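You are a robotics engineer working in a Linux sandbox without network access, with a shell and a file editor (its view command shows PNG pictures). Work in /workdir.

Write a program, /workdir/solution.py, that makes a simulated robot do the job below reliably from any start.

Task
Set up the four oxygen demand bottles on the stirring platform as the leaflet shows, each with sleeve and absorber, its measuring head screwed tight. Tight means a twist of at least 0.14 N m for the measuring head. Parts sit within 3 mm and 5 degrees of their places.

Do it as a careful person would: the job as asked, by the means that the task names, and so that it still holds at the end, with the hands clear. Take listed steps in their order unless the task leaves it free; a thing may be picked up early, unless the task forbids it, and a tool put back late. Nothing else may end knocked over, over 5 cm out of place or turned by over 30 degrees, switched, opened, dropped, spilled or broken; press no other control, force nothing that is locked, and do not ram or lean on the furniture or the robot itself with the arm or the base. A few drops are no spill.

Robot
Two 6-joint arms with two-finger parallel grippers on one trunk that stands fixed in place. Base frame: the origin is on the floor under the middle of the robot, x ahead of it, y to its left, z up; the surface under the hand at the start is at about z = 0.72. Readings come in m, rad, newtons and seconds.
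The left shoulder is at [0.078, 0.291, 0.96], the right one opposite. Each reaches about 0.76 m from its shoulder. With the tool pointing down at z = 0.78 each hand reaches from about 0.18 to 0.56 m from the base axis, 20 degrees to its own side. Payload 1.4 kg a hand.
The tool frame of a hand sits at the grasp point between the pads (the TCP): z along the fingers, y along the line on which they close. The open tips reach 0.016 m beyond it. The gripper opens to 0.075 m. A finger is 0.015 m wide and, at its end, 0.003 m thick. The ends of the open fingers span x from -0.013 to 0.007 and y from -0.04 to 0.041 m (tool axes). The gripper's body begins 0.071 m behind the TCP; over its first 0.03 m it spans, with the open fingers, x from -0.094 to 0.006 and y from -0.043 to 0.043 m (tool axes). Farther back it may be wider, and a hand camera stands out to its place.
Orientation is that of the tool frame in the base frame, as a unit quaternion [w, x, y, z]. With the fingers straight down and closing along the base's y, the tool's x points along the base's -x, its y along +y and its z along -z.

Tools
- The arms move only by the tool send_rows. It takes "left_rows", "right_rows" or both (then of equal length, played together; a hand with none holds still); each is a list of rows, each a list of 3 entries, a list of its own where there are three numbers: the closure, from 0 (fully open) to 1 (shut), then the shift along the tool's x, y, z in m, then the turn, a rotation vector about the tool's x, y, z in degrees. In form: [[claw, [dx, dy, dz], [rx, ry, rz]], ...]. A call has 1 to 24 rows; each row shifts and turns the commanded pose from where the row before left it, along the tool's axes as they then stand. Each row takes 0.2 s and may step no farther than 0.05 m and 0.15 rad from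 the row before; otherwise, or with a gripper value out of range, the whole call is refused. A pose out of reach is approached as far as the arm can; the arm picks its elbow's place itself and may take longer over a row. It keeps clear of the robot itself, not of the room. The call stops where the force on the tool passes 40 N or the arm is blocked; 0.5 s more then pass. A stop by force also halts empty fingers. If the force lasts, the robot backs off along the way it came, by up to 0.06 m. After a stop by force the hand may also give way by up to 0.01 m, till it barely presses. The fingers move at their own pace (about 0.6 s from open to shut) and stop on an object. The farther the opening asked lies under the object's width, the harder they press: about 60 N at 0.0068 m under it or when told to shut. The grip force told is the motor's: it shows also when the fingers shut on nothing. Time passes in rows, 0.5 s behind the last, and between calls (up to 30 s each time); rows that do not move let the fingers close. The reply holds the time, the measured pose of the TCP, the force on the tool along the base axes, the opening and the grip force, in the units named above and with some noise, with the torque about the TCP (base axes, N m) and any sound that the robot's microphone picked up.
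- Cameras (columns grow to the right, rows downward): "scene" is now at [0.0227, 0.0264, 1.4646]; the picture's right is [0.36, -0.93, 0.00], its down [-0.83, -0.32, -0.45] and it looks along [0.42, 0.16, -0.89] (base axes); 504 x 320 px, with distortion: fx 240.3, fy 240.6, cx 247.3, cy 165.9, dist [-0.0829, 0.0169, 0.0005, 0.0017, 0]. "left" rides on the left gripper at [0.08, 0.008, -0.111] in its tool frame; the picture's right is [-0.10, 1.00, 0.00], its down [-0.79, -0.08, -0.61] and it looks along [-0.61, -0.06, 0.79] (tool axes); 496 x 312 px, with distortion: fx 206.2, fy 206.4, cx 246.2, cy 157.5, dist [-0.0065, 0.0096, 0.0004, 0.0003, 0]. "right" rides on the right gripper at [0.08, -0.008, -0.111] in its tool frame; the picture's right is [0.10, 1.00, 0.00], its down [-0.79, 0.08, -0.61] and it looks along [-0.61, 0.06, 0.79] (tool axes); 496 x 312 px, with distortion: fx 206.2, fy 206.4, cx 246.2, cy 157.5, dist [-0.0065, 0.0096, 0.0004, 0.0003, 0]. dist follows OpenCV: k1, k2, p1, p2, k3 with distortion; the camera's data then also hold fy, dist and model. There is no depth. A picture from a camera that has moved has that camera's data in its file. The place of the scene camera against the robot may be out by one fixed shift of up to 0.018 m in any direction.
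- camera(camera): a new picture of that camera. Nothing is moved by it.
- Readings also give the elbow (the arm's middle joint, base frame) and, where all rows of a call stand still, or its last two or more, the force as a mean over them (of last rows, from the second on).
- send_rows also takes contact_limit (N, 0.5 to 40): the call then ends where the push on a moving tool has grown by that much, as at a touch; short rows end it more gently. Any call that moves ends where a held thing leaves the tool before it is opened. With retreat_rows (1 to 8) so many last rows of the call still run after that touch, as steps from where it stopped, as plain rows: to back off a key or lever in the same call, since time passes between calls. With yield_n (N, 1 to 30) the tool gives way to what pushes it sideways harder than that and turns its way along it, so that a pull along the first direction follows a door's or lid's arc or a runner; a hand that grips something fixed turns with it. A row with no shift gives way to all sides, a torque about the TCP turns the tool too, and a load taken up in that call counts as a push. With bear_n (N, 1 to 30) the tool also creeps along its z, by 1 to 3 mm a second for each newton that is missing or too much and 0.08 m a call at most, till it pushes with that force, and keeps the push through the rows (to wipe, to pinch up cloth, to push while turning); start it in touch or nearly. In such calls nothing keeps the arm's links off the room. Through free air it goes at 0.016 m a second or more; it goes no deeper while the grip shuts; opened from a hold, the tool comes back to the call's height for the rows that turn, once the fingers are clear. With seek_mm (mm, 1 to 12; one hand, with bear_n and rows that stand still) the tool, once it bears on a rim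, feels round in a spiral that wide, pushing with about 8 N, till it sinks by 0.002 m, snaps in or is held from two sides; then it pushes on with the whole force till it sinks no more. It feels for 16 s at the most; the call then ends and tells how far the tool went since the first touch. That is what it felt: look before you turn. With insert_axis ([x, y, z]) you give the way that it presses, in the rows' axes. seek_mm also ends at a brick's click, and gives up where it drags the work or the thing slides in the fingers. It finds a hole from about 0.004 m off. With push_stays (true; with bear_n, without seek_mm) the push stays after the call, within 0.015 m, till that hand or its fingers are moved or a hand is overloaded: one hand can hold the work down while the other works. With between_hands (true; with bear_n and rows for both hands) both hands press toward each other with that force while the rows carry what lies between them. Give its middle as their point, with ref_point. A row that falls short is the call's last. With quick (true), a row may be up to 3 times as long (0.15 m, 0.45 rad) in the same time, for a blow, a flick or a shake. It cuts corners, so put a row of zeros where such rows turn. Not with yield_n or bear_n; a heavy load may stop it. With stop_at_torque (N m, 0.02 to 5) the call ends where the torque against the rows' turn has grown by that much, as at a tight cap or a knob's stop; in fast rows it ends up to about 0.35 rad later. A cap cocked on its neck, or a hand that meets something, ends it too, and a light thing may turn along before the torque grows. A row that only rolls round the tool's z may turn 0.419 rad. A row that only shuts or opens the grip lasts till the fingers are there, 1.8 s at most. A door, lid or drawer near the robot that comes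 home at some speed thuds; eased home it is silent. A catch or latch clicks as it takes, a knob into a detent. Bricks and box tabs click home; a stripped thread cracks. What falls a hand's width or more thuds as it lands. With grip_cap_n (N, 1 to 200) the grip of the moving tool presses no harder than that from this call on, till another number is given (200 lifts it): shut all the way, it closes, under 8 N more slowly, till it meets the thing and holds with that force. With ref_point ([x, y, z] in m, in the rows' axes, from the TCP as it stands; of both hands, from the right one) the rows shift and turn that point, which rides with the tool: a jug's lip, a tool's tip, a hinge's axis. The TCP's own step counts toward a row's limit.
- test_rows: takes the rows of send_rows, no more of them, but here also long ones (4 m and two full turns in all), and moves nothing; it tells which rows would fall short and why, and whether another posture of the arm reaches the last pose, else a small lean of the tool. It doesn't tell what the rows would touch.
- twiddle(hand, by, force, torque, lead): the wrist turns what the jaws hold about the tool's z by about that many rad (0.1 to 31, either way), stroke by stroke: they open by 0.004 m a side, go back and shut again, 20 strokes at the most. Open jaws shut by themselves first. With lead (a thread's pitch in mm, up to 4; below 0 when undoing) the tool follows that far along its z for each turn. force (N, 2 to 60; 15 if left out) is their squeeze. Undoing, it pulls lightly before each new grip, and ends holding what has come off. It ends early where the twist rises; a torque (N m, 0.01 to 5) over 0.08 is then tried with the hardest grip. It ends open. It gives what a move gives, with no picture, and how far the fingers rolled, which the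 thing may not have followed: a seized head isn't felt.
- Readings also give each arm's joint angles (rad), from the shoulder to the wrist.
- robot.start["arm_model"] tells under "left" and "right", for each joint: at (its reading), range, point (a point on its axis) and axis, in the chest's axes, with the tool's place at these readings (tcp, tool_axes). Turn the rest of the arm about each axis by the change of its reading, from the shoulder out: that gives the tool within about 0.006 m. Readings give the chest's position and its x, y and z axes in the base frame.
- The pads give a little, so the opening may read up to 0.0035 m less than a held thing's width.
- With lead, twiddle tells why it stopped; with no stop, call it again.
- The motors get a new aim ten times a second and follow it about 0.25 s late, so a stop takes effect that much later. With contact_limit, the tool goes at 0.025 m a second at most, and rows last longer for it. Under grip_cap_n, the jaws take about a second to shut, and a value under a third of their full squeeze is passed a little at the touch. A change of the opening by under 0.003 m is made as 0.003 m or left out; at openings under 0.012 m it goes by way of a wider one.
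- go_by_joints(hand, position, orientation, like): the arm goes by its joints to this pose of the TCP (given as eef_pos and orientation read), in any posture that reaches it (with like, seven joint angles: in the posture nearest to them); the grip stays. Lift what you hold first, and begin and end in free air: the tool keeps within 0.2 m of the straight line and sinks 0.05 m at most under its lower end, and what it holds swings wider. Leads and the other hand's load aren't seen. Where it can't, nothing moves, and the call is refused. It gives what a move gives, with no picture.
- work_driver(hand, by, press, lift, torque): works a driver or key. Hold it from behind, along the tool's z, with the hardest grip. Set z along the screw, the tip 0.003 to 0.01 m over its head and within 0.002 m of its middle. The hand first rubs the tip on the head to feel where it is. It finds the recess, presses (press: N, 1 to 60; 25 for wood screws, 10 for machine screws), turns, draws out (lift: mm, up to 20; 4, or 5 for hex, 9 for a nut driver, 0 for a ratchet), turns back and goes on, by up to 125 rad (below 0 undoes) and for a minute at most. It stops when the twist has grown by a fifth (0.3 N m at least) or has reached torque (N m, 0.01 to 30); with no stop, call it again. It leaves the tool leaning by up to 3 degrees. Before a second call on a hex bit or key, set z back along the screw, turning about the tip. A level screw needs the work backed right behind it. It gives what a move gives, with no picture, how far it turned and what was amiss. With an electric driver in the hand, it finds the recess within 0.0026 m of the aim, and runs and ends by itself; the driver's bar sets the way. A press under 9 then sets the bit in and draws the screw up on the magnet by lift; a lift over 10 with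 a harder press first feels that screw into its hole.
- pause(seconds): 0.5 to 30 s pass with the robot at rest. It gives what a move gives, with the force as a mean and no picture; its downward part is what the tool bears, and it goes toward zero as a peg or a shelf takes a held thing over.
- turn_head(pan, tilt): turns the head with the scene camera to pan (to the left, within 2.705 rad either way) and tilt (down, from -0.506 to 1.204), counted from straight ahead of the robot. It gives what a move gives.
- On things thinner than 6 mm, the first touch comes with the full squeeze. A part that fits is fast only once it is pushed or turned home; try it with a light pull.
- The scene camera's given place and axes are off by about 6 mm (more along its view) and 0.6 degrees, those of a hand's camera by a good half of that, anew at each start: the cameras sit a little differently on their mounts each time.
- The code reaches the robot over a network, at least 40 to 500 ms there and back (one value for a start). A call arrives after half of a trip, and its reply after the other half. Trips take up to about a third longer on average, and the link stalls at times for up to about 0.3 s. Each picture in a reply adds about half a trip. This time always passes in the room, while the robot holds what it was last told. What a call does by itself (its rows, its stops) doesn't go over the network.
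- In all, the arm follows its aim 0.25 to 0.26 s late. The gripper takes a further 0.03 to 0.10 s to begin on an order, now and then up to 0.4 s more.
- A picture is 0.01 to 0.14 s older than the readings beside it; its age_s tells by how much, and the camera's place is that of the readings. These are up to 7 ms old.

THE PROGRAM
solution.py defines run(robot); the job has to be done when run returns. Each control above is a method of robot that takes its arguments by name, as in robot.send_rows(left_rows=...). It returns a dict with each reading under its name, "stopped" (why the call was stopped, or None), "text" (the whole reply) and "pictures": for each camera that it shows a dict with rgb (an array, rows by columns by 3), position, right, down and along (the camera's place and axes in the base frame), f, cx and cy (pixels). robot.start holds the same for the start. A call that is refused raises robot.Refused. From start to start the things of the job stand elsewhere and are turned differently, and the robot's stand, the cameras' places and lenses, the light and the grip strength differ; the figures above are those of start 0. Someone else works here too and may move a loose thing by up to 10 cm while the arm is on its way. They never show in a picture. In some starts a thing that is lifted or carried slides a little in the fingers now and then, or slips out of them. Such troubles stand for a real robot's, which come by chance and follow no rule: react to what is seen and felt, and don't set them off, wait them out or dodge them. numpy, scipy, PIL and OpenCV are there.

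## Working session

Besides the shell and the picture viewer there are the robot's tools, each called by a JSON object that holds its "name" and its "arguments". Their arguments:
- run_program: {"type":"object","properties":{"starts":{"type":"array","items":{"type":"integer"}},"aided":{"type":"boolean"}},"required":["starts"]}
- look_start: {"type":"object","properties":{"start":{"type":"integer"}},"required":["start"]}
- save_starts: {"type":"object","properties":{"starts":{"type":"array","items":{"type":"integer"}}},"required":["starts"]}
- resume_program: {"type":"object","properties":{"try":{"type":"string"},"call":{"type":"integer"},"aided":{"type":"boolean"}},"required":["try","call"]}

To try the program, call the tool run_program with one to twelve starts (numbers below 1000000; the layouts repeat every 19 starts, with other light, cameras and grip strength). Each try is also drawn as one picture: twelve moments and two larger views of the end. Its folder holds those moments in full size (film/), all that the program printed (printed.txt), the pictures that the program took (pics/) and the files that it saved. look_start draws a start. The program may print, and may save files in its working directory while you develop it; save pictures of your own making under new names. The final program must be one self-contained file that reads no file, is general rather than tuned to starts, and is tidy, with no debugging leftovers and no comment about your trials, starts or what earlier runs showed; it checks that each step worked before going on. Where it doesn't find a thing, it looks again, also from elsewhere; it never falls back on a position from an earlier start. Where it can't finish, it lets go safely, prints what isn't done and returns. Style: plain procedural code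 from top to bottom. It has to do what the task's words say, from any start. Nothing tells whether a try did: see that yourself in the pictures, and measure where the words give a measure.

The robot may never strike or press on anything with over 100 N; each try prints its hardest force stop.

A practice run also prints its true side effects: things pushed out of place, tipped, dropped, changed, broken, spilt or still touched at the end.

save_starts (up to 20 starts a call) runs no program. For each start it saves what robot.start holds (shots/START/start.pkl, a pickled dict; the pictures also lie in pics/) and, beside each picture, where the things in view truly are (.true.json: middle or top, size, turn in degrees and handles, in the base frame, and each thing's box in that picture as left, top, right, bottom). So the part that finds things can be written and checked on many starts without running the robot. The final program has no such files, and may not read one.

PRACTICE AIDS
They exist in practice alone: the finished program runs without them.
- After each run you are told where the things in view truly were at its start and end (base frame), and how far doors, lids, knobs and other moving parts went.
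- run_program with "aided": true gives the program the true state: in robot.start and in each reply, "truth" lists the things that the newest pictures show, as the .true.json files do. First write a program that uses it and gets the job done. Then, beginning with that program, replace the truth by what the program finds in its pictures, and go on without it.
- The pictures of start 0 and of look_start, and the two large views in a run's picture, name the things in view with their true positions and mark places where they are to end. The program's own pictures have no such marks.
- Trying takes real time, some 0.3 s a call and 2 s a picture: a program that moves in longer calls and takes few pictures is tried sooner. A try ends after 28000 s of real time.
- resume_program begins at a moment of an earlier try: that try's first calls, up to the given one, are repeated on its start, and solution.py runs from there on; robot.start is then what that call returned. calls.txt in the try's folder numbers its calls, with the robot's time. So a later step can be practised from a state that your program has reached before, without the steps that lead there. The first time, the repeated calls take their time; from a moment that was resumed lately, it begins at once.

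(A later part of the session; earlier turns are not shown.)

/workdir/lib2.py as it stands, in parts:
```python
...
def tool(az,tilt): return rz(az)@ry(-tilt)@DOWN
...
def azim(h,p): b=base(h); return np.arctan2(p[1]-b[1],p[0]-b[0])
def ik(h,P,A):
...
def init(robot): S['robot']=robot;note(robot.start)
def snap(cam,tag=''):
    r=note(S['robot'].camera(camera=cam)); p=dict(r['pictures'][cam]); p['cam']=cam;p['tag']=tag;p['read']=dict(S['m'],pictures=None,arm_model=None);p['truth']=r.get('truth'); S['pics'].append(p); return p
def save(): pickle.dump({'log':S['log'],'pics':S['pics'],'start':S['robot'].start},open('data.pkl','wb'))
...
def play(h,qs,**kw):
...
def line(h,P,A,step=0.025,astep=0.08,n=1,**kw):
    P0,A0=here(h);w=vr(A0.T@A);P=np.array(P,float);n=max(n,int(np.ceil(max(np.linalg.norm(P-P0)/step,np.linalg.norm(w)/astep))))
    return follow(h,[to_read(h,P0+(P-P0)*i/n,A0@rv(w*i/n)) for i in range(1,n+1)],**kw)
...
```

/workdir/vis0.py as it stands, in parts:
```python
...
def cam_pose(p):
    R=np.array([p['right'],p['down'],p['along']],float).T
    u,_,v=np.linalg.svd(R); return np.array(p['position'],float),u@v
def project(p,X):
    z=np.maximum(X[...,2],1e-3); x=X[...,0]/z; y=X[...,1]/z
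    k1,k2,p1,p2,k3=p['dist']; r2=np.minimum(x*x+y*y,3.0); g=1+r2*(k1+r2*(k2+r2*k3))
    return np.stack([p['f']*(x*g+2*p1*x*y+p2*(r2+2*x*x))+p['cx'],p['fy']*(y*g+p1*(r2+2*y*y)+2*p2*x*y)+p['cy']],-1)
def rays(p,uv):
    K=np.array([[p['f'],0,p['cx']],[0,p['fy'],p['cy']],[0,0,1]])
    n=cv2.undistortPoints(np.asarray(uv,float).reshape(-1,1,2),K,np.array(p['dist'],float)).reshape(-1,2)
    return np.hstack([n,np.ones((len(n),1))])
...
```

{"name": "resume_program", "arguments": {"try": "012_start3", "call": 313, "aided": true}}

```text
start 3: the program ran to its end; ended at 531 s after 99 calls; force stops 0; side effects: bod head0 is still touched; bod bottle1 is still touched; picture: runs/017_start3/film.png
truly, at the start (base frame, m): stirring platform middle [0.521, 0.054, 0.741], turned -91.0 degrees; oxygen demand bottle middle [0.694, 0.385, 0.782], turned -129.0 degrees; rubber sleeve middle [0.363, 0.016, 0.743], turned -117.0 degrees; absorber capsule middle [0.4, -0.059, 0.752], turned -109.0 degrees; oxygen demand bottle middle [0.476, 0.333, 0.782], turned 84.0 degrees; rubber sleeve middle [0.545, 0.458, 0.743], turned -144.0 degrees; absorber capsule middle [0.386, -0.099, 0.752], turned -109.0 degrees; oxygen demand bottle middle [0.46, 0.432, 0.782], turned 119.0 degrees; rubber sleeve middle [0.422, 0.01, 0.743], turned 90.0 degrees; absorber capsule middle [0.372, -0.138, 0.752], turned -109.0 degrees; oxygen demand bottle middle [0.66, 0.127, 0.782], turned 75.0 degrees; rubber sleeve middle [0.298, -0.102, 0.743], turned 77.0 degrees; absorber capsule middle [0.359, -0.178, 0.752], turned -109.0 degrees; measuring head middle [0.396, -0.297, 0.747], turned 153.0 degrees; measuring head middle [0.542, -0.209, 0.747], turned 75.0 degrees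; measuring head middle [0.716, -0.278, 0.747], turned 68.0 degrees
truly, at the end (base frame, m): stirring platform middle [0.521, 0.054, 0.741], turned -91.0 degrees; oxygen demand bottle middle [0.694, 0.385, 0.782], turned -129.0 degrees; oxygen demand bottle middle [0.517, 0.094, 0.813], turned -149.0 degrees; absorber capsule middle [0.385, -0.098, 0.752], turned -109.0 degrees; rubber sleeve middle [0.422, 0.01, 0.743], turned 90.0 degrees; absorber capsule middle [0.372, -0.138, 0.752], turned -109.0 degrees; oxygen demand bottle middle [0.66, 0.127, 0.782], turned 75.0 degrees; rubber sleeve middle [0.298, -0.102, 0.743], turned 77.0 degrees; absorber capsule middle [0.358, -0.178, 0.752], turned -109.0 degrees; measuring head middle [0.511, 0.09, 0.888], turned -13.0 degrees; measuring head middle [0.542, -0.209, 0.747], turned 75.0 degrees; sleeve holder middle [0.368, 0.2, 0.731], turned -90.0 degrees; absorber holder middle [0.379, -0.118, 0.731], turned -109.0 degrees; oxygen demand leaflet middle [0.814, 0.083, 0.853], turned -92.0 degrees
hold l # 15 P [0.5122 0.0963 0.823 ] F [-3.1, 1.0, 0.9] T [0.22, -0.15, 0.07] mine [-2.67  0.4 ] op 0.055 51.7
start 15 T -0.05 0.07 e [-0.3 -0. ] [0.3 0.7] -125.0 154.0 [1]
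0 62 17 T 0.26 -0.1 e [0.9 1.7] [0.4 0.7] -125.0 152.0 [1]
0 58 19 T 0.24 -0.11 e [0.8 1.6] [0.4 0.7] -125.0 148.0 [1]
0 54 21 T 0.3 -0.19 e [1.  1.8] [0.4 0.7] -125.0 145.0 [1]
0 50 23 T 0.32 -0.28 e [1.3 2. ] [0.6 1. ] -125.0 141.0 [1]
0 46 25 T 0.27 -0.28 e [1.1 2. ] [0.6 0.9] -125.0 137.0 [1]
0 42 27 T 0.94 -0.78 e [3.2 4.4] [0.8 1. ] -125.0 136.0 [1]
1 62 35 T 0.78 -0.68 e [1.7 3.4] [0.6 0.9] -125.0 136.0 [1]
1 58 37 T 1.2 -0.94 e [3.6 5.4] [1.1 1.4] -126.0 137.0 [0]
1 54 39 T 1.62 -1.48 e [4.5 7. ] [1.2 1.5] -126.0 136.0 [1]
1 50 41 T 1.5 -1.33 e [4.1 6.8] [1.6 1.3] -130.0 136.0 [1]
1 46 43 T 1.42 -1.28 e [4.1 6.5] [1.9 1.3] -132.0 136.0 [1]
1 42 45 T 1.36 -1.2 e [3.7 6.2] [2.4 1. ] -136.0 136.0 [1]
2 62 57 T 1.09 -1.03 e [3.8 3.1] [1.4 0.8] -136.0 137.0 [1]
2 58 59 T 1.48 -1.28 e [6.  5.5] [1.6 1.3] -137.0 136.0 [2]
2 54 61 T 1.62 -1.33 e [5.3 6.6] [1.6 1.4] -139.0 136.0 [3]
2 50 63 T 1.25 -1.12 e [3.9 6. ] [1.8 1.5] -139.0 136.0 [3]
2 46 65 T 1.49 -1.27 e [4.5 6.8] [1.9 1.8] -139.0 136.0 [3]
2 42 67 T 1.62 -1.45 e [4.8 7.5] [1.8 2.1] -140.0 136.0 [4]
3 62 76 T 1.06 -0.95 e [4.2 2.1] [1.2 1.5] -139.0 136.0 [3]
3 58 78 T 1.63 -1.37 e [6.8 4.8] [1.3 2.1] -140.0 136.0 [3]
3 54 80 T 1.14 -1.12 e [4.8 5. ] [1.4 2.2] -140.0 136.0 [4]
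3 50 82 T 1.32 -1.19 e [5.2 6.1] [1.4 2.2] -140.0 136.0 [4]
3 46 84 T 0.72 -0.46 e [4.1 4.7] [1.4 1.9] -145.0 136.0 [5]
3 42 86 T 0.89 -0.74 e [3.4 3.6] [1.5 0.9] -149.0 136.0 [5]
```

```bash
cd /workdir && cat > e14.py <<'E'
def run(robot):
    init(robot); h='left'
    p=[0.42,0.15]
    A=tool(azim(h,p),np.radians(15));P=np.array([*p,0.93])
    line(h,P,A);q0=ik(h,*ARM[h]['cmd'])
    for j,s in[(0,.35),(1,.6),(3,.4),(4,.4),(5,.6)]:
        for k in[-4,-3,-2,-1,0,1,2,1,0,-1,-2,-3,-2,0]:
            q=q0.copy();q[j]+=np.radians(s)*k
            play(h,[q,q])
            if k!=-4: snap(h,j)
    save()
E
cat lib2.py e14.py > solution.py
```

```text
(no output)
```

{"name": "run_program", "arguments": {"starts": [3]}}

```text
start 3: the program ran to its end; ended at 95 s after 136 calls; force stops 0; side effects: none; picture: runs/018_start3/film.png
truly, at the start (base frame, m): stirring platform middle [0.521, 0.054, 0.741], turned -91.0 degrees; oxygen demand bottle middle [0.694, 0.385, 0.782], turned -129.0 degrees; rubber sleeve middle [0.363, 0.016, 0.743], turned -117.0 degrees; absorber capsule middle [0.4, -0.059, 0.752], turned -109.0 degrees; oxygen demand bottle middle [0.476, 0.333, 0.782], turned 84.0 degrees; rubber sleeve middle [0.545, 0.458, 0.743], turned -144.0 degrees; absorber capsule middle [0.386, -0.099, 0.752], turned -109.0 degrees; oxygen demand bottle middle [0.46, 0.432, 0.782], turned 119.0 degrees; rubber sleeve middle [0.422, 0.01, 0.743], turned 90.0 degrees; absorber capsule middle [0.372, -0.138, 0.752], turned -109.0 degrees; oxygen demand bottle middle [0.66, 0.127, 0.782], turned 75.0 degrees; rubber sleeve middle [0.298, -0.102, 0.743], turned 77.0 degrees; absorber capsule middle [0.359, -0.178, 0.752], turned -109.0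 degrees; measuring head middle [0.396, -0.297, 0.747], turned 153.0 degrees; measuring head middle [0.542, -0.209, 0.747], turned 75.0 degrees; measuring head middle [0.716, -0.278, 0.747], turned 68.0 degrees
truly, at the end (base frame, m): stirring platform middle [0.521, 0.054, 0.741], turned -91.0 degrees; oxygen demand bottle middle [0.694, 0.385, 0.782], turned -129.0 degrees; rubber sleeve middle [0.363, 0.016, 0.743], turned -117.0 degrees; absorber capsule middle [0.4, -0.059, 0.752], turned -109.0 degrees; oxygen demand bottle middle [0.476, 0.333, 0.782], turned 84.0 degrees; rubber sleeve middle [0.545, 0.458, 0.743], turned -144.0 degrees; absorber capsule middle [0.386, -0.099, 0.752], turned -109.0 degrees; oxygen demand bottle middle [0.46, 0.432, 0.782], turned 119.0 degrees; rubber sleeve middle [0.422, 0.01, 0.743], turned 90.0 degrees; absorber capsule middle [0.372, -0.138, 0.752], turned -109.0 degrees; oxygen demand bottle middle [0.66, 0.127, 0.782], turned 75.0 degrees; rubber sleeve middle [0.298, -0.102, 0.743], turned 77.0 degrees; absorber capsule middle [0.359, -0.178, 0.752], turned -109.0 degrees; measuring head middle [0.396, -0.297, 0.747], turned 153.0 degrees; measuring head middle [0.598, -0.383, 0.747], turned 13.0 degrees; measuring head middle [0.542, -0.209, 0.747], turned 75.0 degrees
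```

```bash
cd /workdir && cat > t19.py <<'E'
from vis0 import *;import pickle
from lib2 import *
D=pickle.load(open('runs/018_start3/data.pkl','rb'));P=D['pics']
print({k:v for k,v in P[0].items() if k not in('rgb','read','truth')})
for j in(0,1,3,4,5):
    Q=[p for p in P if p['tag']==j];g0=cv2.cvtColor(Q[3]['rgb'],cv2.COLOR_RGB2GRAY);m=np.zeros_like(g0);m[15:120,60:440]=1
    pts=cv2.goodFeaturesToTrack(g0,200,0.02,6,mask=m);t0,R0=cam_pose(Q[3]);d=rays(Q[3],pts[:,0])@R0.T;X=t0+d*((0.745-t0[2])/d[:,2])[:,None];out=[]
    for p in Q:
        t,R=cam_pose(p);pred=project(p,(X-t)@R);u,ok,_=cv2.calcOpticalFlowPyrLK(g0,cv2.cvtColor(p['rgb'],cv2.COLOR_RGB2GRAY),pts,None,winSize=(13,13))
        e=u[:,0]-pred;x=(pts[:,0,0]-246)/200;out.append([np.degrees(np.delete(p['read']['left_joint angles'],2)[j]),*np.median(e,0),np.polyfit(x,np.clip(e[:,1],-2,2),1)[0]])
    o=np.array(out);o[:,0]-=o[3,0];print(j);print(o.T.round(2))
E
python3 t19.py
```

```text
{'position': array([0.3304, 0.1991, 1.0147]), 'right': array([0.5037, 0.8606, 0.0754]), 'down': array([ 0.4991, -0.3611,  0.7877]), 'along': array([ 0.7051, -0.3592, -0.6115]), 'f': 206.2, 'cx': 246.2, 'cy': 157.5, 'fy': 206.4, 'dist': array([-0.0065,  0.0096,  0.0004,  0.0003,  0.    ]), 'model': 'radial', 'age_s': 0.043, 'cam': 'left', 'tag': 0}
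0
[[-0.69 -0.52 -0.23  0.    0.17  0.8   0.69  0.52  0.11 -0.29 -0.63 -0.52  0.  ]
 [ 0.69 -0.14  0.09 -0.   -0.51  0.05  0.79  1.71  1.44  1.19  1.48  0.92 -0.43]
 [-0.37 -0.3  -0.18  0.   -0.07  0.38  0.33  0.3   0.25 -0.09 -0.38 -0.33 -0.04]
 [-0.29  0.01  0.3  -0.    0.05  0.12 -0.49 -1.06 -0.89 -0.95 -0.8  -0.59  0.21]]
1
[[-1.49 -1.49 -0.52  0.    0.69  1.43  1.32  1.32  0.69 -0.29 -0.92 -0.92  0.  ]
 [ 0.4   0.41  0.18  0.   -0.22 -0.72 -0.34 -0.43 -0.26  0.29  0.34  0.4   0.03]
 [ 0.02 -0.01  0.27  0.    0.07  0.08  0.4   0.73  0.45  0.37  0.21  0.18  0.06]
 [-0.16 -0.28 -0.11 -0.    0.06  0.13 -0.1  -0.13 -0.03 -0.13 -0.03 -0.12 -0.15]]
3
[[-1.03 -0.8  -0.63  0.    0.4   0.69  0.86  0.4   0.4  -0.23 -0.23 -0.34 -0.11]
 [ 0.4   0.44  0.13  0.   -0.37 -0.29 -0.12  0.55  0.58  0.6   0.78  0.48  0.39]
 [ 0.07 -0.15 -0.04  0.    0.02  0.09  0.11  0.05  0.03  0.03  0.04  0.06 -0.21]
 [-0.05 -0.27  0.07 -0.    0.3   0.04  0.2  -0.31 -0.27 -0.18 -0.35 -0.21 -0.43]]
4
[[-0.69 -0.4  -0.4   0.    0.4   0.74  0.8   0.74  0.52 -0.06 -0.46 -0.4   0.34]
 [-0.38 -0.32  0.06  0.   -0.05  0.27 -0.2  -0.63 -0.72 -1.   -0.43 -0.36 -0.2 ]
 [ 0.17  0.09 -0.01  0.   -0.24 -0.46 -0.44 -0.3  -0.13 -0.2   0.03  0.1  -0.22]
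 [-0.3  -0.08 -0.37 -0.   -0.13 -0.19 -0.   -0.02 -0.15 -0.17 -0.33  0.13 -0.1 ]]
5
[[-1.66 -1.38 -0.69  0.    0.52  1.2   0.92  0.74  0.11 -0.69 -1.38 -1.2   0.  ]
 [ 0.23  0.27  0.31  0.   -0.34  0.08 -0.33 -0.09 -0.33 -0.36 -0.33 -0.6  -0.22]
 [-0.3  -0.16 -0.38  0.   -0.05 -0.02 -0.22 -0.38 -0.27 -0.26 -0.12  0.08 -0.1 ]
 [-0.29  0.1  -0.1  -0.    0.04  0.19  0.27  0.16  0.56  0.43  0.43  0.28  0.25]]
```

```bash
cd /workdir && ls && wc -l *.py && cat lib2.py
```

```text
ba.pkl
crop.py
e1.py
e10.py
e11.py
e12.py
e13.py
e14.py
e2.py
e3.py
e4.py
e5.py
e6.py
e7.py
e8.py
e9.py
finger.pkl
geo.py
kin.py
lay.py
lib0.py
lib1.py
lib2.py
pics
reg.pkl
runs
shots
solution.py
start0
t1.py
t10.py
t11.py
t12.py
t13.py
t14.py
t15.py
t16.py
t17.py
t18.py
t19.py
t2.py
t3.py
t4.py
t5.py
t6.py
t7.py
t8.py
t9.py
truth3.py
v
vis0.py
   15 crop.py
   19 e1.py
   10 e10.py
   21 e11.py
   17 e12.py
   17 e13.py
   11 e14.py
   62 e2.py
   25 e3.py
   15 e4.py
   16 e5.py
   10 e6.py
   25 e7.py
   12 e8.py
   16 e9.py
   35 geo.py
   20 kin.py
   12 lay.py
   67 lib0.py
   64 lib1.py
  143 lib2.py
  154 solution.py
   12 t1.py
   12 t10.py
   12 t11.py
    5 t12.py
    7 t13.py
    3 t14.py
   21 t15.py
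   29 t16.py
    9 t17.py
   28 t18.py
   11 t19.py
   21 t2.py
   55 t3.py
   49 t4.py
   57 t5.py
   24 t6.py
    7 t7.py
   13 t8.py
   23 t9.py
   11 truth3.py
  119 vis0.py
 1314 total
import numpy as np, pickle, time
import cv2
from scipy.spatial.transform import Rotation as Rot
np.set_printoptions(precision=4,suppress=True,linewidth=200)
SIDE={'left':1.0,'right':-1.0}
UP=np.array([0,0,1.])
def rv(v): return Rot.from_rotvec(np.asarray(v,float)).as_matrix()
def vr(R): return Rot.from_matrix(R).as_rotvec()
def rz(a): return rv([0,0,a])
def ry(a): return rv([0,a,0])
def rx(a): return rv([a,0,0])
DOWN=np.diag([-1.0,1.0,-1.0])
def tool(az,tilt): return rz(az)@ry(-tilt)@DOWN
def quat(q): return Rot.from_quat([q[1],q[2],q[3],q[0]]).as_matrix()
def base(h): return np.array([0.06,0.3*SIDE[h],0.96])
def azim(h,p): b=base(h); return np.arctan2(p[1]-b[1],p[0]-b[0])
def ik(h,P,A):
    w5=P-0.1663*A[:,2]-0.044*A[:,0]-base(h)
    psi=np.arctan2(w5[1],w5[0]); B=rz(-psi)@A; z=B[:,2]
    phi=np.arctan2(-z[2],z[0])
    if phi<-np.pi/2: phi+=2*np.pi
    dl=np.arcsin(np.clip(z[1],-1,1))
    C=(ry(phi)@rz(dl)@ry(np.pi/2)).T@B
    roll=np.arctan2(C[1,0],C[0,0])
    r=np.hypot(w5[0],w5[1])-0.02-0.074*np.cos(phi); u=w5[2]+0.074*np.sin(phi)
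    d=np.hypot(r,u); l1,l2,off=0.264,0.25224,0.24017
    bend=np.arccos(np.clip((d*d-l1*l1-l2*l2)/(2*l1*l2),-1,1))
    q1=np.arctan2(r,u)-np.arctan2(l2*np.sin(bend),l1+l2*np.cos(bend))
    s=SIDE[h]
    return np.array([-s*psi,q1,bend+off,phi-q1-bend-off+np.pi/2,np.pi/2+s*dl,-s*roll])
def fk(h,q):
    s=SIDE[h];R=rz(-s*q[0]);p=base(h)+R@[0.02,0,0]
    R=R@ry(q[1]);p=p+R@[0,0,0.264];R=R@ry(q[2]-np.pi/2);p=p+R@[0.245,0,0.06]
    R=R@ry(q[3]);p=p+R@[0.074,0,0];R=R@rz(s*(q[4]-np.pi/2))@ry(np.pi/2)@rz(-s*q[5])
    return p+R@[0.044,0,0.1663],R
def jac(h,q,off=np.zeros(3)):
    P,A=fk(h,q);out=[]
    for d in np.eye(6)*1e-6:
        p,a=fk(h,q+d);out.append(np.r_[p+a@off-P-A@off,vr(a@A.T)]/1e-6)
    return np.array(out).T
CAL={'left':np.r_[np.radians([-0.4,0.1,0.1,-0.4,-2.1,3.5]),.0016,-.0002,-.004,.0012,.0076,-.0023],
     'right':np.r_[np.radians([-0.2,0.1,0.1,-2.4,-0.6,-0.6]),.0015,.0002,-.0028,-.0085,-.0006,.0014]}
FRIC=np.radians([0.25,0.7,0.3,0.2,0.22,0.22]);STIFF=np.array([80,80,80,10,10,10.])
def to_true(h,q):
    c=CAL[h];P,A=fk(h,q+c[:6]);return P+A@c[6:9]+c[9:12],A
def to_read(h,P,A):
    c=CAL[h];return ik(h,P-A@c[6:9]-c[9:12],A)-c[:6]
S={'log':[],'pics':[]};ARM={h:{'claw':0.0,'load':0.0,'bias':np.zeros(6)} for h in SIDE}
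def note(r):
    S['r']=r
    if 'time_s' in r:
        S['m']=r
        for h in SIDE:
            q=np.delete(r[h+'_joint angles'],2);Jm=jac(h,q)[:3]
            ARM[h]['q']=q+Jm.T@np.linalg.solve(Jm@Jm.T+0.1**2*np.eye(3),r[h+'_eef_pos']-fk(h,q)[0])
            if 'cmd' not in ARM[h] or 'now the measured' in r['text'] and h in (r['stopped'] or ''): ARM[h]['cmd']=fk(h,ARM[h]['q'])
    S['log'].append({k:v for k,v in r.items() if k not in('pictures','arm_model')}|{'arm':{h:dict(ARM[h]) for h in SIDE}})
    ex=[l for l in r['text'].split('\n') if not any(l.startswith(k) for k in ['time_s','left_','right_','chest','head pan','taken','stops so']) and 'allow a turn' not in l and 'bottle' not in l]
    if ex: print('   >>',ex)
    return r
def init(robot): S['robot']=robot;note(robot.start)
def snap(cam,tag=''):
    r=note(S['robot'].camera(camera=cam)); p=dict(r['pictures'][cam]); p['cam']=cam;p['tag']=tag;p['read']=dict(S['m'],pictures=None,arm_model=None);p['truth']=r.get('truth'); S['pics'].append(p); return p
def save(): pickle.dump({'log':S['log'],'pics':S['pics'],'start':S['robot'].start},open('data.pkl','wb'))
def here(h): return to_true(h,ARM[h]['q'])
def play(h,qs,**kw):
    rows=[];ends=[];P0,A0=ARM[h]['cmd']
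    for q in qs:
        P,A=fk(h,q);w=vr(A0.T@A);n=int(max(np.linalg.norm(P-P0)/0.048,np.linalg.norm(w)/0.145))+1
        for i in range(n):
            rows.append([ARM[h]['claw'],((A0@rv(w*i/n)).T@(P-P0)/n).tolist(),np.degrees(w/n).tolist()]);ends.append((P0+(P-P0)*(i+1)/n,A0@rv(w*(i+1)/n)))
        P0,A0=P,A
    for i in range(0,len(rows),24):
        ARM[h]['cmd']=ends[:i+24][-1]
        r=note(S['robot'].send_rows(**{h+'_rows':rows[i:i+24]},**kw))
        if r['stopped']: break
    return r
def sag(h,q,down): return jac(h,q)[2]*(ARM[h]['load']-down)/STIFF
def follow(h,qs,down=0.0,**kw):
    a=ARM[h];last=a['q'];s=np.clip((ik(h,*a['cmd'])-last-sag(h,last,a.get('down',0))-a['bias'])/FRIC,-1,1);out=[];d0=a.get('down',0)
    for i,q in enumerate(qs):
        s=np.clip(s+(q-last)/0.002,-1,1);last=q;out.append(q+FRIC*s+sag(h,q,d0+(down-d0)*(i+1)/len(qs))+a['bias'])
    a['down']=down
    return play(h,out,**kw)
def line(h,P,A,step=0.025,astep=0.08,n=1,**kw):
    P0,A0=here(h);w=vr(A0.T@A);P=np.array(P,float);n=max(n,int(np.ceil(max(np.linalg.norm(P-P0)/step,np.linalg.norm(w)/astep))))
    return follow(h,[to_read(h,P0+(P-P0)*i/n,A0@rv(w*i/n)) for i in range(1,n+1)],**kw)
def settle(h,P,A,off=np.zeros(3),tol=0.0007,tolz=0.0025,n=10):
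    a=ARM[h];es=[];goal=to_read(h,P,A)
    for i in range(n):
        Pm,Am=here(h);e=P+A@off-Pm-Am@off;es.append((e*1e3).round(1).tolist());q=a['q'];Jm=jac(h,q,off)
        if np.hypot(e[0],e[1])<tol and abs(e[2])<tolz or i==n-1: break
        dq=np.zeros(6);dq[3:5]=np.linalg.solve(Jm[:2,3:5],e[:2])
        if abs(e[2]-Jm[2]@dq)>tolz or abs(q+dq-goal)[3:5].max()>0.02 or abs(q-goal)[5]>0.015:
            dq=goal-q;dq[:3]*=abs(dq[:3])>0.002
        s=np.clip((ik(h,*a['cmd'])-q-sag(h,q,0)-a['bias'])/FRIC,-1,1)
        move=abs(dq)>0.0012;qc=ik(h,*a['cmd'])
        new=np.where(move,qc+0.8*dq+FRIC*(np.sign(dq)-s)*0.8,qc)
        play(h,[(qc+new)/2,new])
    a['bias']=ik(h,*a['cmd'])-a['q']-sag(h,a['q'],0);a['bias']-=np.clip(a['bias'],-FRIC,FRIC)
    0 and print('   settle',len(es),es[0],es[-1])
def force(h):
    a=ARM[h];q=a['q'];return np.linalg.solve(jac(h,q).T,STIFF*(ik(h,*a['cmd'])-q))
def st(h,tag):
    r=S['m'];P,A=here(h)
    print(tag,h[0],'#',len(S['log'])-1,'P',P,'F',r[h+'_ft_force'],'T',r[h+'_wrist_torque'],'mine',force(h)[[2,5]].round(2),'op',r[h+'_opening'],r[h+'_grasp_force'])
def claw(h,c,**kw):
    ARM[h]['claw']=c;note(S['robot'].send_rows(**{h+'_rows':[[c,[0,0,0],[0,0,0]]]},**kw))
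def tr(near,rad=0.04,cam='scene',quiet=False):
    snap(cam);o=[]
    for t in S['r'].get('truth',[]):
        if np.hypot(t['centre'][0]-near[0],t['centre'][1]-near[1])<rad and 'plat' not in t['name']: o.append(t)
    if not quiet: print('     T',[(t['name'][-4:],t['centre'],t['yaw'],t['tilt'],t['foot_top_z'][0]) for t in o])
    return o
def tcp_for(p,ztip,tilt,az):
    A=tool(az,tilt);c=np.array([0.0067*np.sin(tilt)-0.002*np.cos(tilt),0,0.012])
    low=0.016*np.cos(tilt)+0.0067*np.sin(tilt)
    P=np.array([p[0],p[1],0])-A@c;P[2]=ztip+low;return P,A
def pick(h,P,A,cap,opn,load,zs):
    ARM[h]['claw']=opn
    line(h,[P[0],P[1],zs],A);line(h,P+UP*0.03,A);settle(h,P+UP*0.03,A,tol=0.002)
    line(h,P,A,0.01);settle(h,P,A,tolz=0.0015);claw(h,1,grip_cap_n=cap);st(h,'grip');g=here(h);ARM[h]['load']=load
    line(h,P+UP*0.035,A,0.008);line(h,[P[0],P[1],zs],A);ARM[h]['bias']*=0
    return g
def insert(h,name,dst,zfoot,tilt,off,pre,depth,zs,hh):
    A=tool(azim(h,dst),tilt);F=np.array([dst[0],dst[1],zfoot]);P=F-A@off
    line(h,[P[0],P[1],zs],A);line(h,P+UP*(pre+0.01),A,0.015);settle(h,P+UP*(pre+0.01),A,off)
    for k in range(2):
        t=[t for t in tr(dst) if name in t['name']]
        if t:
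            t=max(t,key=lambda t:t['centre'][2]);Pm,Am=here(h);f=np.r_[t['centre'][:2],t['centre'][2]-hh];print('   off was',off,'now',Am.T@(f-Pm));off=Am.T@(f-Pm);P=F-A@off
        settle(h,P+UP*pre,A,off,tolz=0.0015)
    snap(h,'pre')
    for d in depth:
        line(h,P+UP*d,A,0.003);Pm,Am=here(h);st(h,f'down{d} err {((Pm+Am@off-F-UP*d)*1e3).round(1)}')
    snap(h,'placed');tr(dst)
    return P,A,off

def turn(h,C,off,tilt,a0,a1,down,step=0.08,**kw):
    n=int(abs(a1-a0)/step)+1;qs=[]
    for a in np.linspace(a0,a1,n+1)[1:]:
        A=tool(a,tilt);qs.append(to_read(h,C-A@off,A))
    return follow(h,qs,down,**kw)
```

```bash
cd /workdir && cat geo.py vis0.py
```

```text
import numpy as np
SIDE={'left':1.0,'right':-1.0};UP=np.array([0,0,1.])
def base(h): return np.array([0.06,0.3*SIDE[h],0.96])
def azim(h,p): return np.arctan2(p[1]-base(h)[1],p[0]-base(h)[0])
def tool(az,tilt):
    az,tilt=np.broadcast_arrays(az,tilt);ca,sa,ct,st=np.cos(az),np.sin(az),np.cos(tilt),np.sin(tilt)
    return np.stack([np.stack([-ca*ct,-sa,ca*st],-1),np.stack([-sa*ct,ca,sa*st],-1),np.stack([-st,0*ca,-ct],-1)],-2)
def ik(h,P,A):
    w=P-0.1663*A[...,2]-0.044*A[...,0]-base(h);psi=np.arctan2(w[...,1],w[...,0]);c,s=np.cos(psi),np.sin(psi)
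    x,z=[(c*A[...,0,k]+s*A[...,1,k],c*A[...,1,k]-s*A[...,0,k],A[...,2,k]) for k in(0,2)]
    phi=np.arctan2(z[0],z[2])-np.pi/2;phi=(phi+np.pi/2)%(2*np.pi)-np.pi/2;dl=np.arcsin(np.clip(z[1],-1,1));cp,sp=np.cos(phi),np.sin(phi)
    roll=np.arctan2(np.cos(dl)*x[1]+np.sin(dl)*(sp*x[2]-cp*x[0]),-sp*x[0]-cp*x[2])
    r=np.hypot(w[...,0],w[...,1])-0.02-0.074*cp;u=w[...,2]+0.074*sp;l1,l2=0.264,0.25224
    bend=np.arccos(np.clip((r*r+u*u-l1*l1-l2*l2)/(2*l1*l2),-1,1))
    q1=np.arctan2(r,u)-np.arctan2(l2*np.sin(bend),l1+l2*np.cos(bend));q2=bend+0.24017
    return np.stack([-SIDE[h]*psi,q1,q2,phi-q1-q2+np.pi/2,np.pi/2+SIDE[h]*dl,-SIDE[h]*roll],-1)
LO=np.array([-1.5,-1.4,0.62,-1.47,0.25,-1.95]);HI=np.array([2.0,1.9,2.9,1.47,2.9,1.95])
def within(q): return np.minimum(q-LO,HI-q).min(-1)
def hand_balls(op):
    b=[]
    for s in(-1,1):
        for x,w,z,r in[(1,1.5,13,3),(3,3,2,4),(-9,3,2,4),(2,5,-11,6),(-17,5,-11,6),(0,8,-24,8),(-24,7,-24,8),(-4,11,-39,11),(-20,11,-39,11),(-34,11,-39,11),(-6,12,-56,13),(-28,12,-56,13),(-50,12,-58,13),(-76,12,-62,12)]: b.append([x,s*(w+op*500),z,r])
    b+=[[x,y,-76,13] for x in(-5,-31,-57,-83) for y in(-32,0,32)]
    b+=[[-44,0,z,31] for z in(-105,-135,-166,-190)]+[[-82,0,-92,18],[-90,0,-166,36],[-108,0,-166,34],[5,0,-120,8],[25,0,-120,8],[45,0,-120,8],[62,0,-120,8],[83,0,-117,17]]
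    return np.array(b)/1000
def balls(h,P,A,op):
    b=hand_balls(op);X=P[...,None,:]+b[:,:3]@np.swapaxes(A,-1,-2);q=ik(h,P,A)
    e=np.stack([np.cos(q[...,0]),-SIDE[h]*np.sin(q[...,0]),0*q[...,0]],-1);d=lambda a:np.sin(a)[...,None]*e+np.cos(a)[...,None]*UP
    el=base(h)+0.02*e+0.264*d(q[...,1]);f=d(q[...,1]+q[...,2]);el2=el+0.06*d(q[...,1]+q[...,2]-np.pi/2)
    Y=np.stack([el,el2+0.06*f,el2+0.12*f,el2+0.18*f,el2+0.245*f],-2)
    return np.concatenate([X,Y],-2),np.r_[b[:,3],0.06,0.045,0.04,0.04,0.045]
def gap(X,r,posts):
    posts=np.asarray(posts).reshape(-1,4);dr=np.hypot(X[...,None,0]-posts[:,0],X[...,None,1]-posts[:,1])-posts[:,2];dz=X[...,None,2]-posts[:,3]
    d=np.hypot(np.maximum(dr,0),np.maximum(dz,0))+np.minimum(np.maximum(dr,dz),0)
    return (np.minimum(d.min(-1,initial=1),X[...,2]-0.72)-r).min(-1)
import numpy as np, cv2
from lib0 import rv,vr,rz,ry,rx
def cam_pose(p):
    R=np.array([p['right'],p['down'],p['along']],float).T
    u,_,v=np.linalg.svd(R); return np.array(p['position'],float),u@v
def project(p,X):
    z=np.maximum(X[...,2],1e-3); x=X[...,0]/z; y=X[...,1]/z
    k1,k2,p1,p2,k3=p['dist']; r2=np.minimum(x*x+y*y,3.0); g=1+r2*(k1+r2*(k2+r2*k3))
    return np.stack([p['f']*(x*g+2*p1*x*y+p2*(r2+2*x*x))+p['cx'],p['fy']*(y*g+p1*(r2+2*y*y)+2*p2*x*y)+p['cy']],-1)
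def rays(p,uv):
    K=np.array([[p['f'],0,p['cx']],[0,p['fy'],p['cy']],[0,0,1]])
    n=cv2.undistortPoints(np.asarray(uv,float).reshape(-1,1,2),K,np.array(p['dist'],float)).reshape(-1,2)
    return np.hstack([n,np.ones((len(n),1))])
def blocked(prof,X,C):
    a=prof[:-1];b=prof[1:];d=b-a
    nr,nz=d[:,1],-d[:,0]; c=nr*a[:,0]+nz*a[:,1]
    D=C-X
    e=c-nz*X[:,2:3]; f=-nz*D[:,2:3]
    A=nr**2*(D[:,:2]**2).sum(1)[:,None]-f*f
    B=nr**2*(D[:,:2]*X[:,:2]).sum(1)[:,None]-e*f
    Cc=nr**2*(X[:,:2]**2).sum(1)[:,None]-e*e
    disc=B*B-A*Cc; flat=np.abs(nr)<1e-9
    ok=(disc>=0)|flat; s=np.sqrt(np.maximum(disc,0))*~flat; A=np.where(np.abs(A)<1e-30,1e-30,A)
    hit=np.zeros(len(X),bool)
    for sg in(-1,1):
        t=(-B+sg*s)/A
        r=np.hypot(X[:,0:1]+t*D[:,0:1],X[:,1:2]+t*D[:,1:2]); z=X[:,2:3]+t*D[:,2:3]
        u=((r-a[:,0])*d[:,0]+(z-a[:,1])*d[:,1])/(d**2).sum(1)
        on=np.abs(nr*r+nz*z-c)<1e-5*np.hypot(nr,nz)
        hit|=(ok&on&(t>1e-4)&(t<1)&(u>=0)&(u<=1)).any(1)
    return hit
def outline(prof,creases,C,step):
    """returns s (profile coordinate), phi, point, tangent, outward dir, is-silhouette"""
    a=prof[:-1];d=prof[1:]-a;L=np.hypot(*d.T);n=np.stack([d[:,1],-d[:,0]],1)/L[:,None]
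    dist=np.hypot(C[0],C[1]);ph0=np.arctan2(C[1],C[0]);out=[]
    for i in range(len(a)):
        if n[i,0]>0.05:
            cs=(a[i,0]-n[i,1]*(C[2]-a[i,1])/n[i,0])/dist
            if abs(cs)<1:
                k=max(1,int(round(L[i]*dist/np.linalg.norm(C-[0,0,a[i,1]])/step)));u=(np.arange(k)+.5)/k
                for sg in(-1,1):
                    out.append(np.column_stack([i+u,np.full(k,ph0+sg*np.arccos(cs)),np.tile([*n[i],0,1],(k,1))]))
        if i>0 and a[i,0]>0:
            k=max(12,int(2*np.pi*a[i,0]/step));ph=(np.arange(k)+.5)*2*np.pi/k
            v=np.stack([dist*np.cos(ph)-a[i,0],np.full(k,C[2]-a[i,1])],1)
            f0=v@n[i-1]>0;f1=v@n[i]>0;convex=d[i-1,0]*d[i,1]-d[i-1,1]*d[i,0]>0
            sil=(f0!=f1)&convex;use=sil|(f0&f1&(i in creases));m=n[i-1]+n[i];m/=np.linalg.norm(m)
            out.append(np.column_stack([np.full(k,i),ph+ph0,np.tile([*m,1],(k,1)),sil])[use])
    o=np.vstack(out);s,ph=o[:,0],o[:,1];X=surf(prof,s,ph)
    cs,sn=np.cos(ph),np.sin(ph);N=np.stack([o[:,2]*cs,o[:,2]*sn,o[:,3]],1)
    T=np.where(o[:,4:5]>0,np.stack([-sn,cs,0*cs],1),np.stack([-o[:,3]*cs,-o[:,3]*sn,o[:,2]],1))
    k=~blocked(prof,X+N*1e-4,C)
    return s[k],ph[k],X[k],T[k],N[k],o[k,5]>0
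def surf(prof,s,ph):
    i=np.arange(len(prof));r=np.interp(s,i,prof[:,0]);return np.stack([r*np.cos(ph),r*np.sin(ph),np.interp(s,i,prof[:,1])],1)
PROF={
'bottle':np.array([[0,0],[26,0],[28,2],[28,83],[26.5,91],[22,99],[16.5,104.5],[15,107],[15,112],[16,112.5],[16,122],[15,125],[11,125],[11,100],[0,100]])/1000,
'sleeve':np.array([[0,0],[7.5,0],[10,3],[10,34],[15,34],[15,36.5],[10,36.5],[10,46],[7.3,46],[6.5,45],[6.5,4],[0,4]])/1000,
'capsule':np.array([[0,0],[6,0],[6,49.5],[5.5,50],[0,50]])/1000,
'head':np.array([[0,0],[22,0],[23,1],[23,18],[26,18.2],[26,50],[23,54],[0,54]])/1000,
'ring':np.array([[29.5,0],[35,0],[35,12],[29.5,12],[29.5,0]])/1000}
CRE={'bottle':[11,12],'sleeve':[5,6,7,8],'capsule':[],'head':[4],'ring':[1,2,3]}
def sample(img,uv):
    sh=uv.shape[:-1]; m=uv.reshape(-1,2).astype(np.float32); n=len(m); pad=(-n)%256
    m=np.vstack([m,np.zeros((pad,2),np.float32)]).reshape(-1,256,2)
    o=cv2.remap(img,m,None,cv2.INTER_LINEAR,borderMode=cv2.BORDER_REPLICATE)
    return o.reshape(n+pad,-1)[:n].reshape(sh+img.shape[2:])
def edges(img,uv,nrm,L,sign=0):
    ts=np.arange(-L-1.5,L+1.6,0.5); tan=nrm[:,::-1]*[1,-1]
    pr=sum(sample(img,uv[:,None]+ts[None,:,None]*nrm[:,None]+k*tan[:,None]) for k in(-0.8,0,0.8))/3
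    g=pr[:,2:]-pr[:,:-2]; g=(g[:,:-2]+2*g[:,1:-1]+g[:,2:])/4; ts=ts[2:-2]
    m=np.sqrt((g*g).sum(-1))
    if sign: m=m*(g.sum(-1)*sign>0)
    pk=(m[:,1:-1]>=m[:,:-2])&(m[:,1:-1]>m[:,2:])
    sc=pk*np.sqrt(m[:,1:-1])*np.exp(-0.5*(ts[1:-1]/L)**2)
    j=sc.argmax(1)+1; i=np.arange(len(uv)); a,b,c=m[i,j-1],m[i,j],m[i,j+1]
    return ts[j]+0.25*(a-c)/np.minimum(a-2*b+c,-1e-6),b*(sc.max(1)>0)
from lib0 import SIDE
FINGER=np.array([[6.7,18.4,-39.3],[6.7,11.4,-22.3],[6.7,7,-11.4],[6.7,2.46,14.9],[6.7,0,15.6],[-4.1,0,16.7],[-17.9,0,1.7],[-44.5,0,-40.3]])/1000
def mount(h,c=np.zeros(6)):
    s=-SIDE[h]; R=np.array([[0.0975*s,0.9952,0],[-0.7872,0.0771*s,-0.6119],[-0.609,0.0597*s,0.7909]]).T
    u,_,v=np.linalg.svd(R); return np.array([0.0803,-0.0077*s,-0.1108])+c[:3]/1000,u@v@rv(c[3:]/100)
def finger_mask(p,mt,op):
    m=np.zeros(p['rgb'].shape[:2],np.uint8)
    F=np.vstack([[[-0.06,0.025,-0.085],[0.0067,0.025,-0.075],[0.0067,0.025,-0.052]],FINGER,[[-0.07,0,-0.075]]])
    polys=[F*[1,s,1]+[0,s*op/2,0] for s in(-1,1)]
    polys.append(np.array([[0.007,-0.05,-0.072],[0.007,0.05,-0.072],[0.0,0.05,-0.13],[0.0,-0.05,-0.13]]))
    polys.append(np.array([[0.007,-op/2-0.02,-0.062],[0.007,op/2+0.02,-0.062],[0.007,op/2+0.02,-0.08],[0.007,-op/2-0.02,-0.08]]))
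    for X in polys: cv2.fillPoly(m,[np.round(project(p,(X-mt[0])@mt[1])).astype(np.int32)],1)
    return cv2.dilate(m,np.ones((5,5),np.uint8))
def classes(p,mask=None):
    im=cv2.GaussianBlur(p['rgb'].astype(np.float32),(0,0),0.7)+4
    l=np.log(im); u=l[...,0]-l[...,1]; v=l[...,2]-l[...,1]; y=l.mean(2)
    ok=(y>np.log(60))&(y<np.log(225))
    if mask is not None: ok&=mask==0
    u=u-np.median(u[ok]); v=v-np.median(v[ok]); y=y-np.median(y[ok])
    return u,v,y
def ramp(x,a,b): return np.clip((x-a)/(b-a),0,1).astype(np.float32)
def maps(p,mask=None):
    u,v,y=classes(p,mask)
    return {'sleeve':ramp(u,0.3,0.7),'bottle':ramp(u,0.03,0.2)*ramp(y,-0.2,-0.6),'head':ramp(y,0.05,0.35),'capsule':ramp(y,0.05,0.35),'ring':ramp(u,-0.3,-0.05)*0.5+ramp(y,0.0,0.35)}
def scene_points(p,objs,t,R,mask,px=2.5):
    """outline samples of all objects"""
    out=[];H,W=p['rgb'].shape[:2]
    for j,(k,c) in enumerate(objs):
        z=(c+[0,0,PROF[k][:,1].max()/2]-t)@R
        u=project(p,z)
        if z[2]<0.04 or u[0]<-80 or u[0]>W+80 or u[1]<-80 or u[1]>H+80: continue
        s,ph,X,T,N,sil=outline(PROF[k],CRE[k],t-c,px*z[2]/p['f']); X=X+c
        uv=project(p,(X-t)@R);n=(project(p,(X+T*1e-4-t)@R)-uv)[:,::-1]*[1,-1];n/=np.linalg.norm(n,axis=1)[:,None]+1e-12
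        n*=np.sign(((project(p,(X+N*1e-4-t)@R)-uv)*n).sum(1))[:,None]
        ok=(uv>3).all(1)&(uv<[W-4,H-4]).all(1)&(((X-t)@R)[:,2]>0.03)
        if mask is not None: ok&=sample(mask,uv)[:,]==0 if sample(mask,uv).ndim==1 else sample(mask,uv)[:,0]==0
        for j2,(k2,c2) in enumerate(objs):
            if j2!=j and ok.any():
                d=(c-t)/np.linalg.norm(c-t);e=c2+[0,0,.05]-t
                if np.linalg.norm(e-d*(e@d))<0.2: ok&=~blocked(PROF[k2],X-c2,t-c2)
        if ok.sum()>3: out.append(dict(j=j,k=k,s=s[ok],ph=ph[ok],X=X[ok],uv=uv[ok],n=n[ok],sil=sil[ok]))
    return out
```

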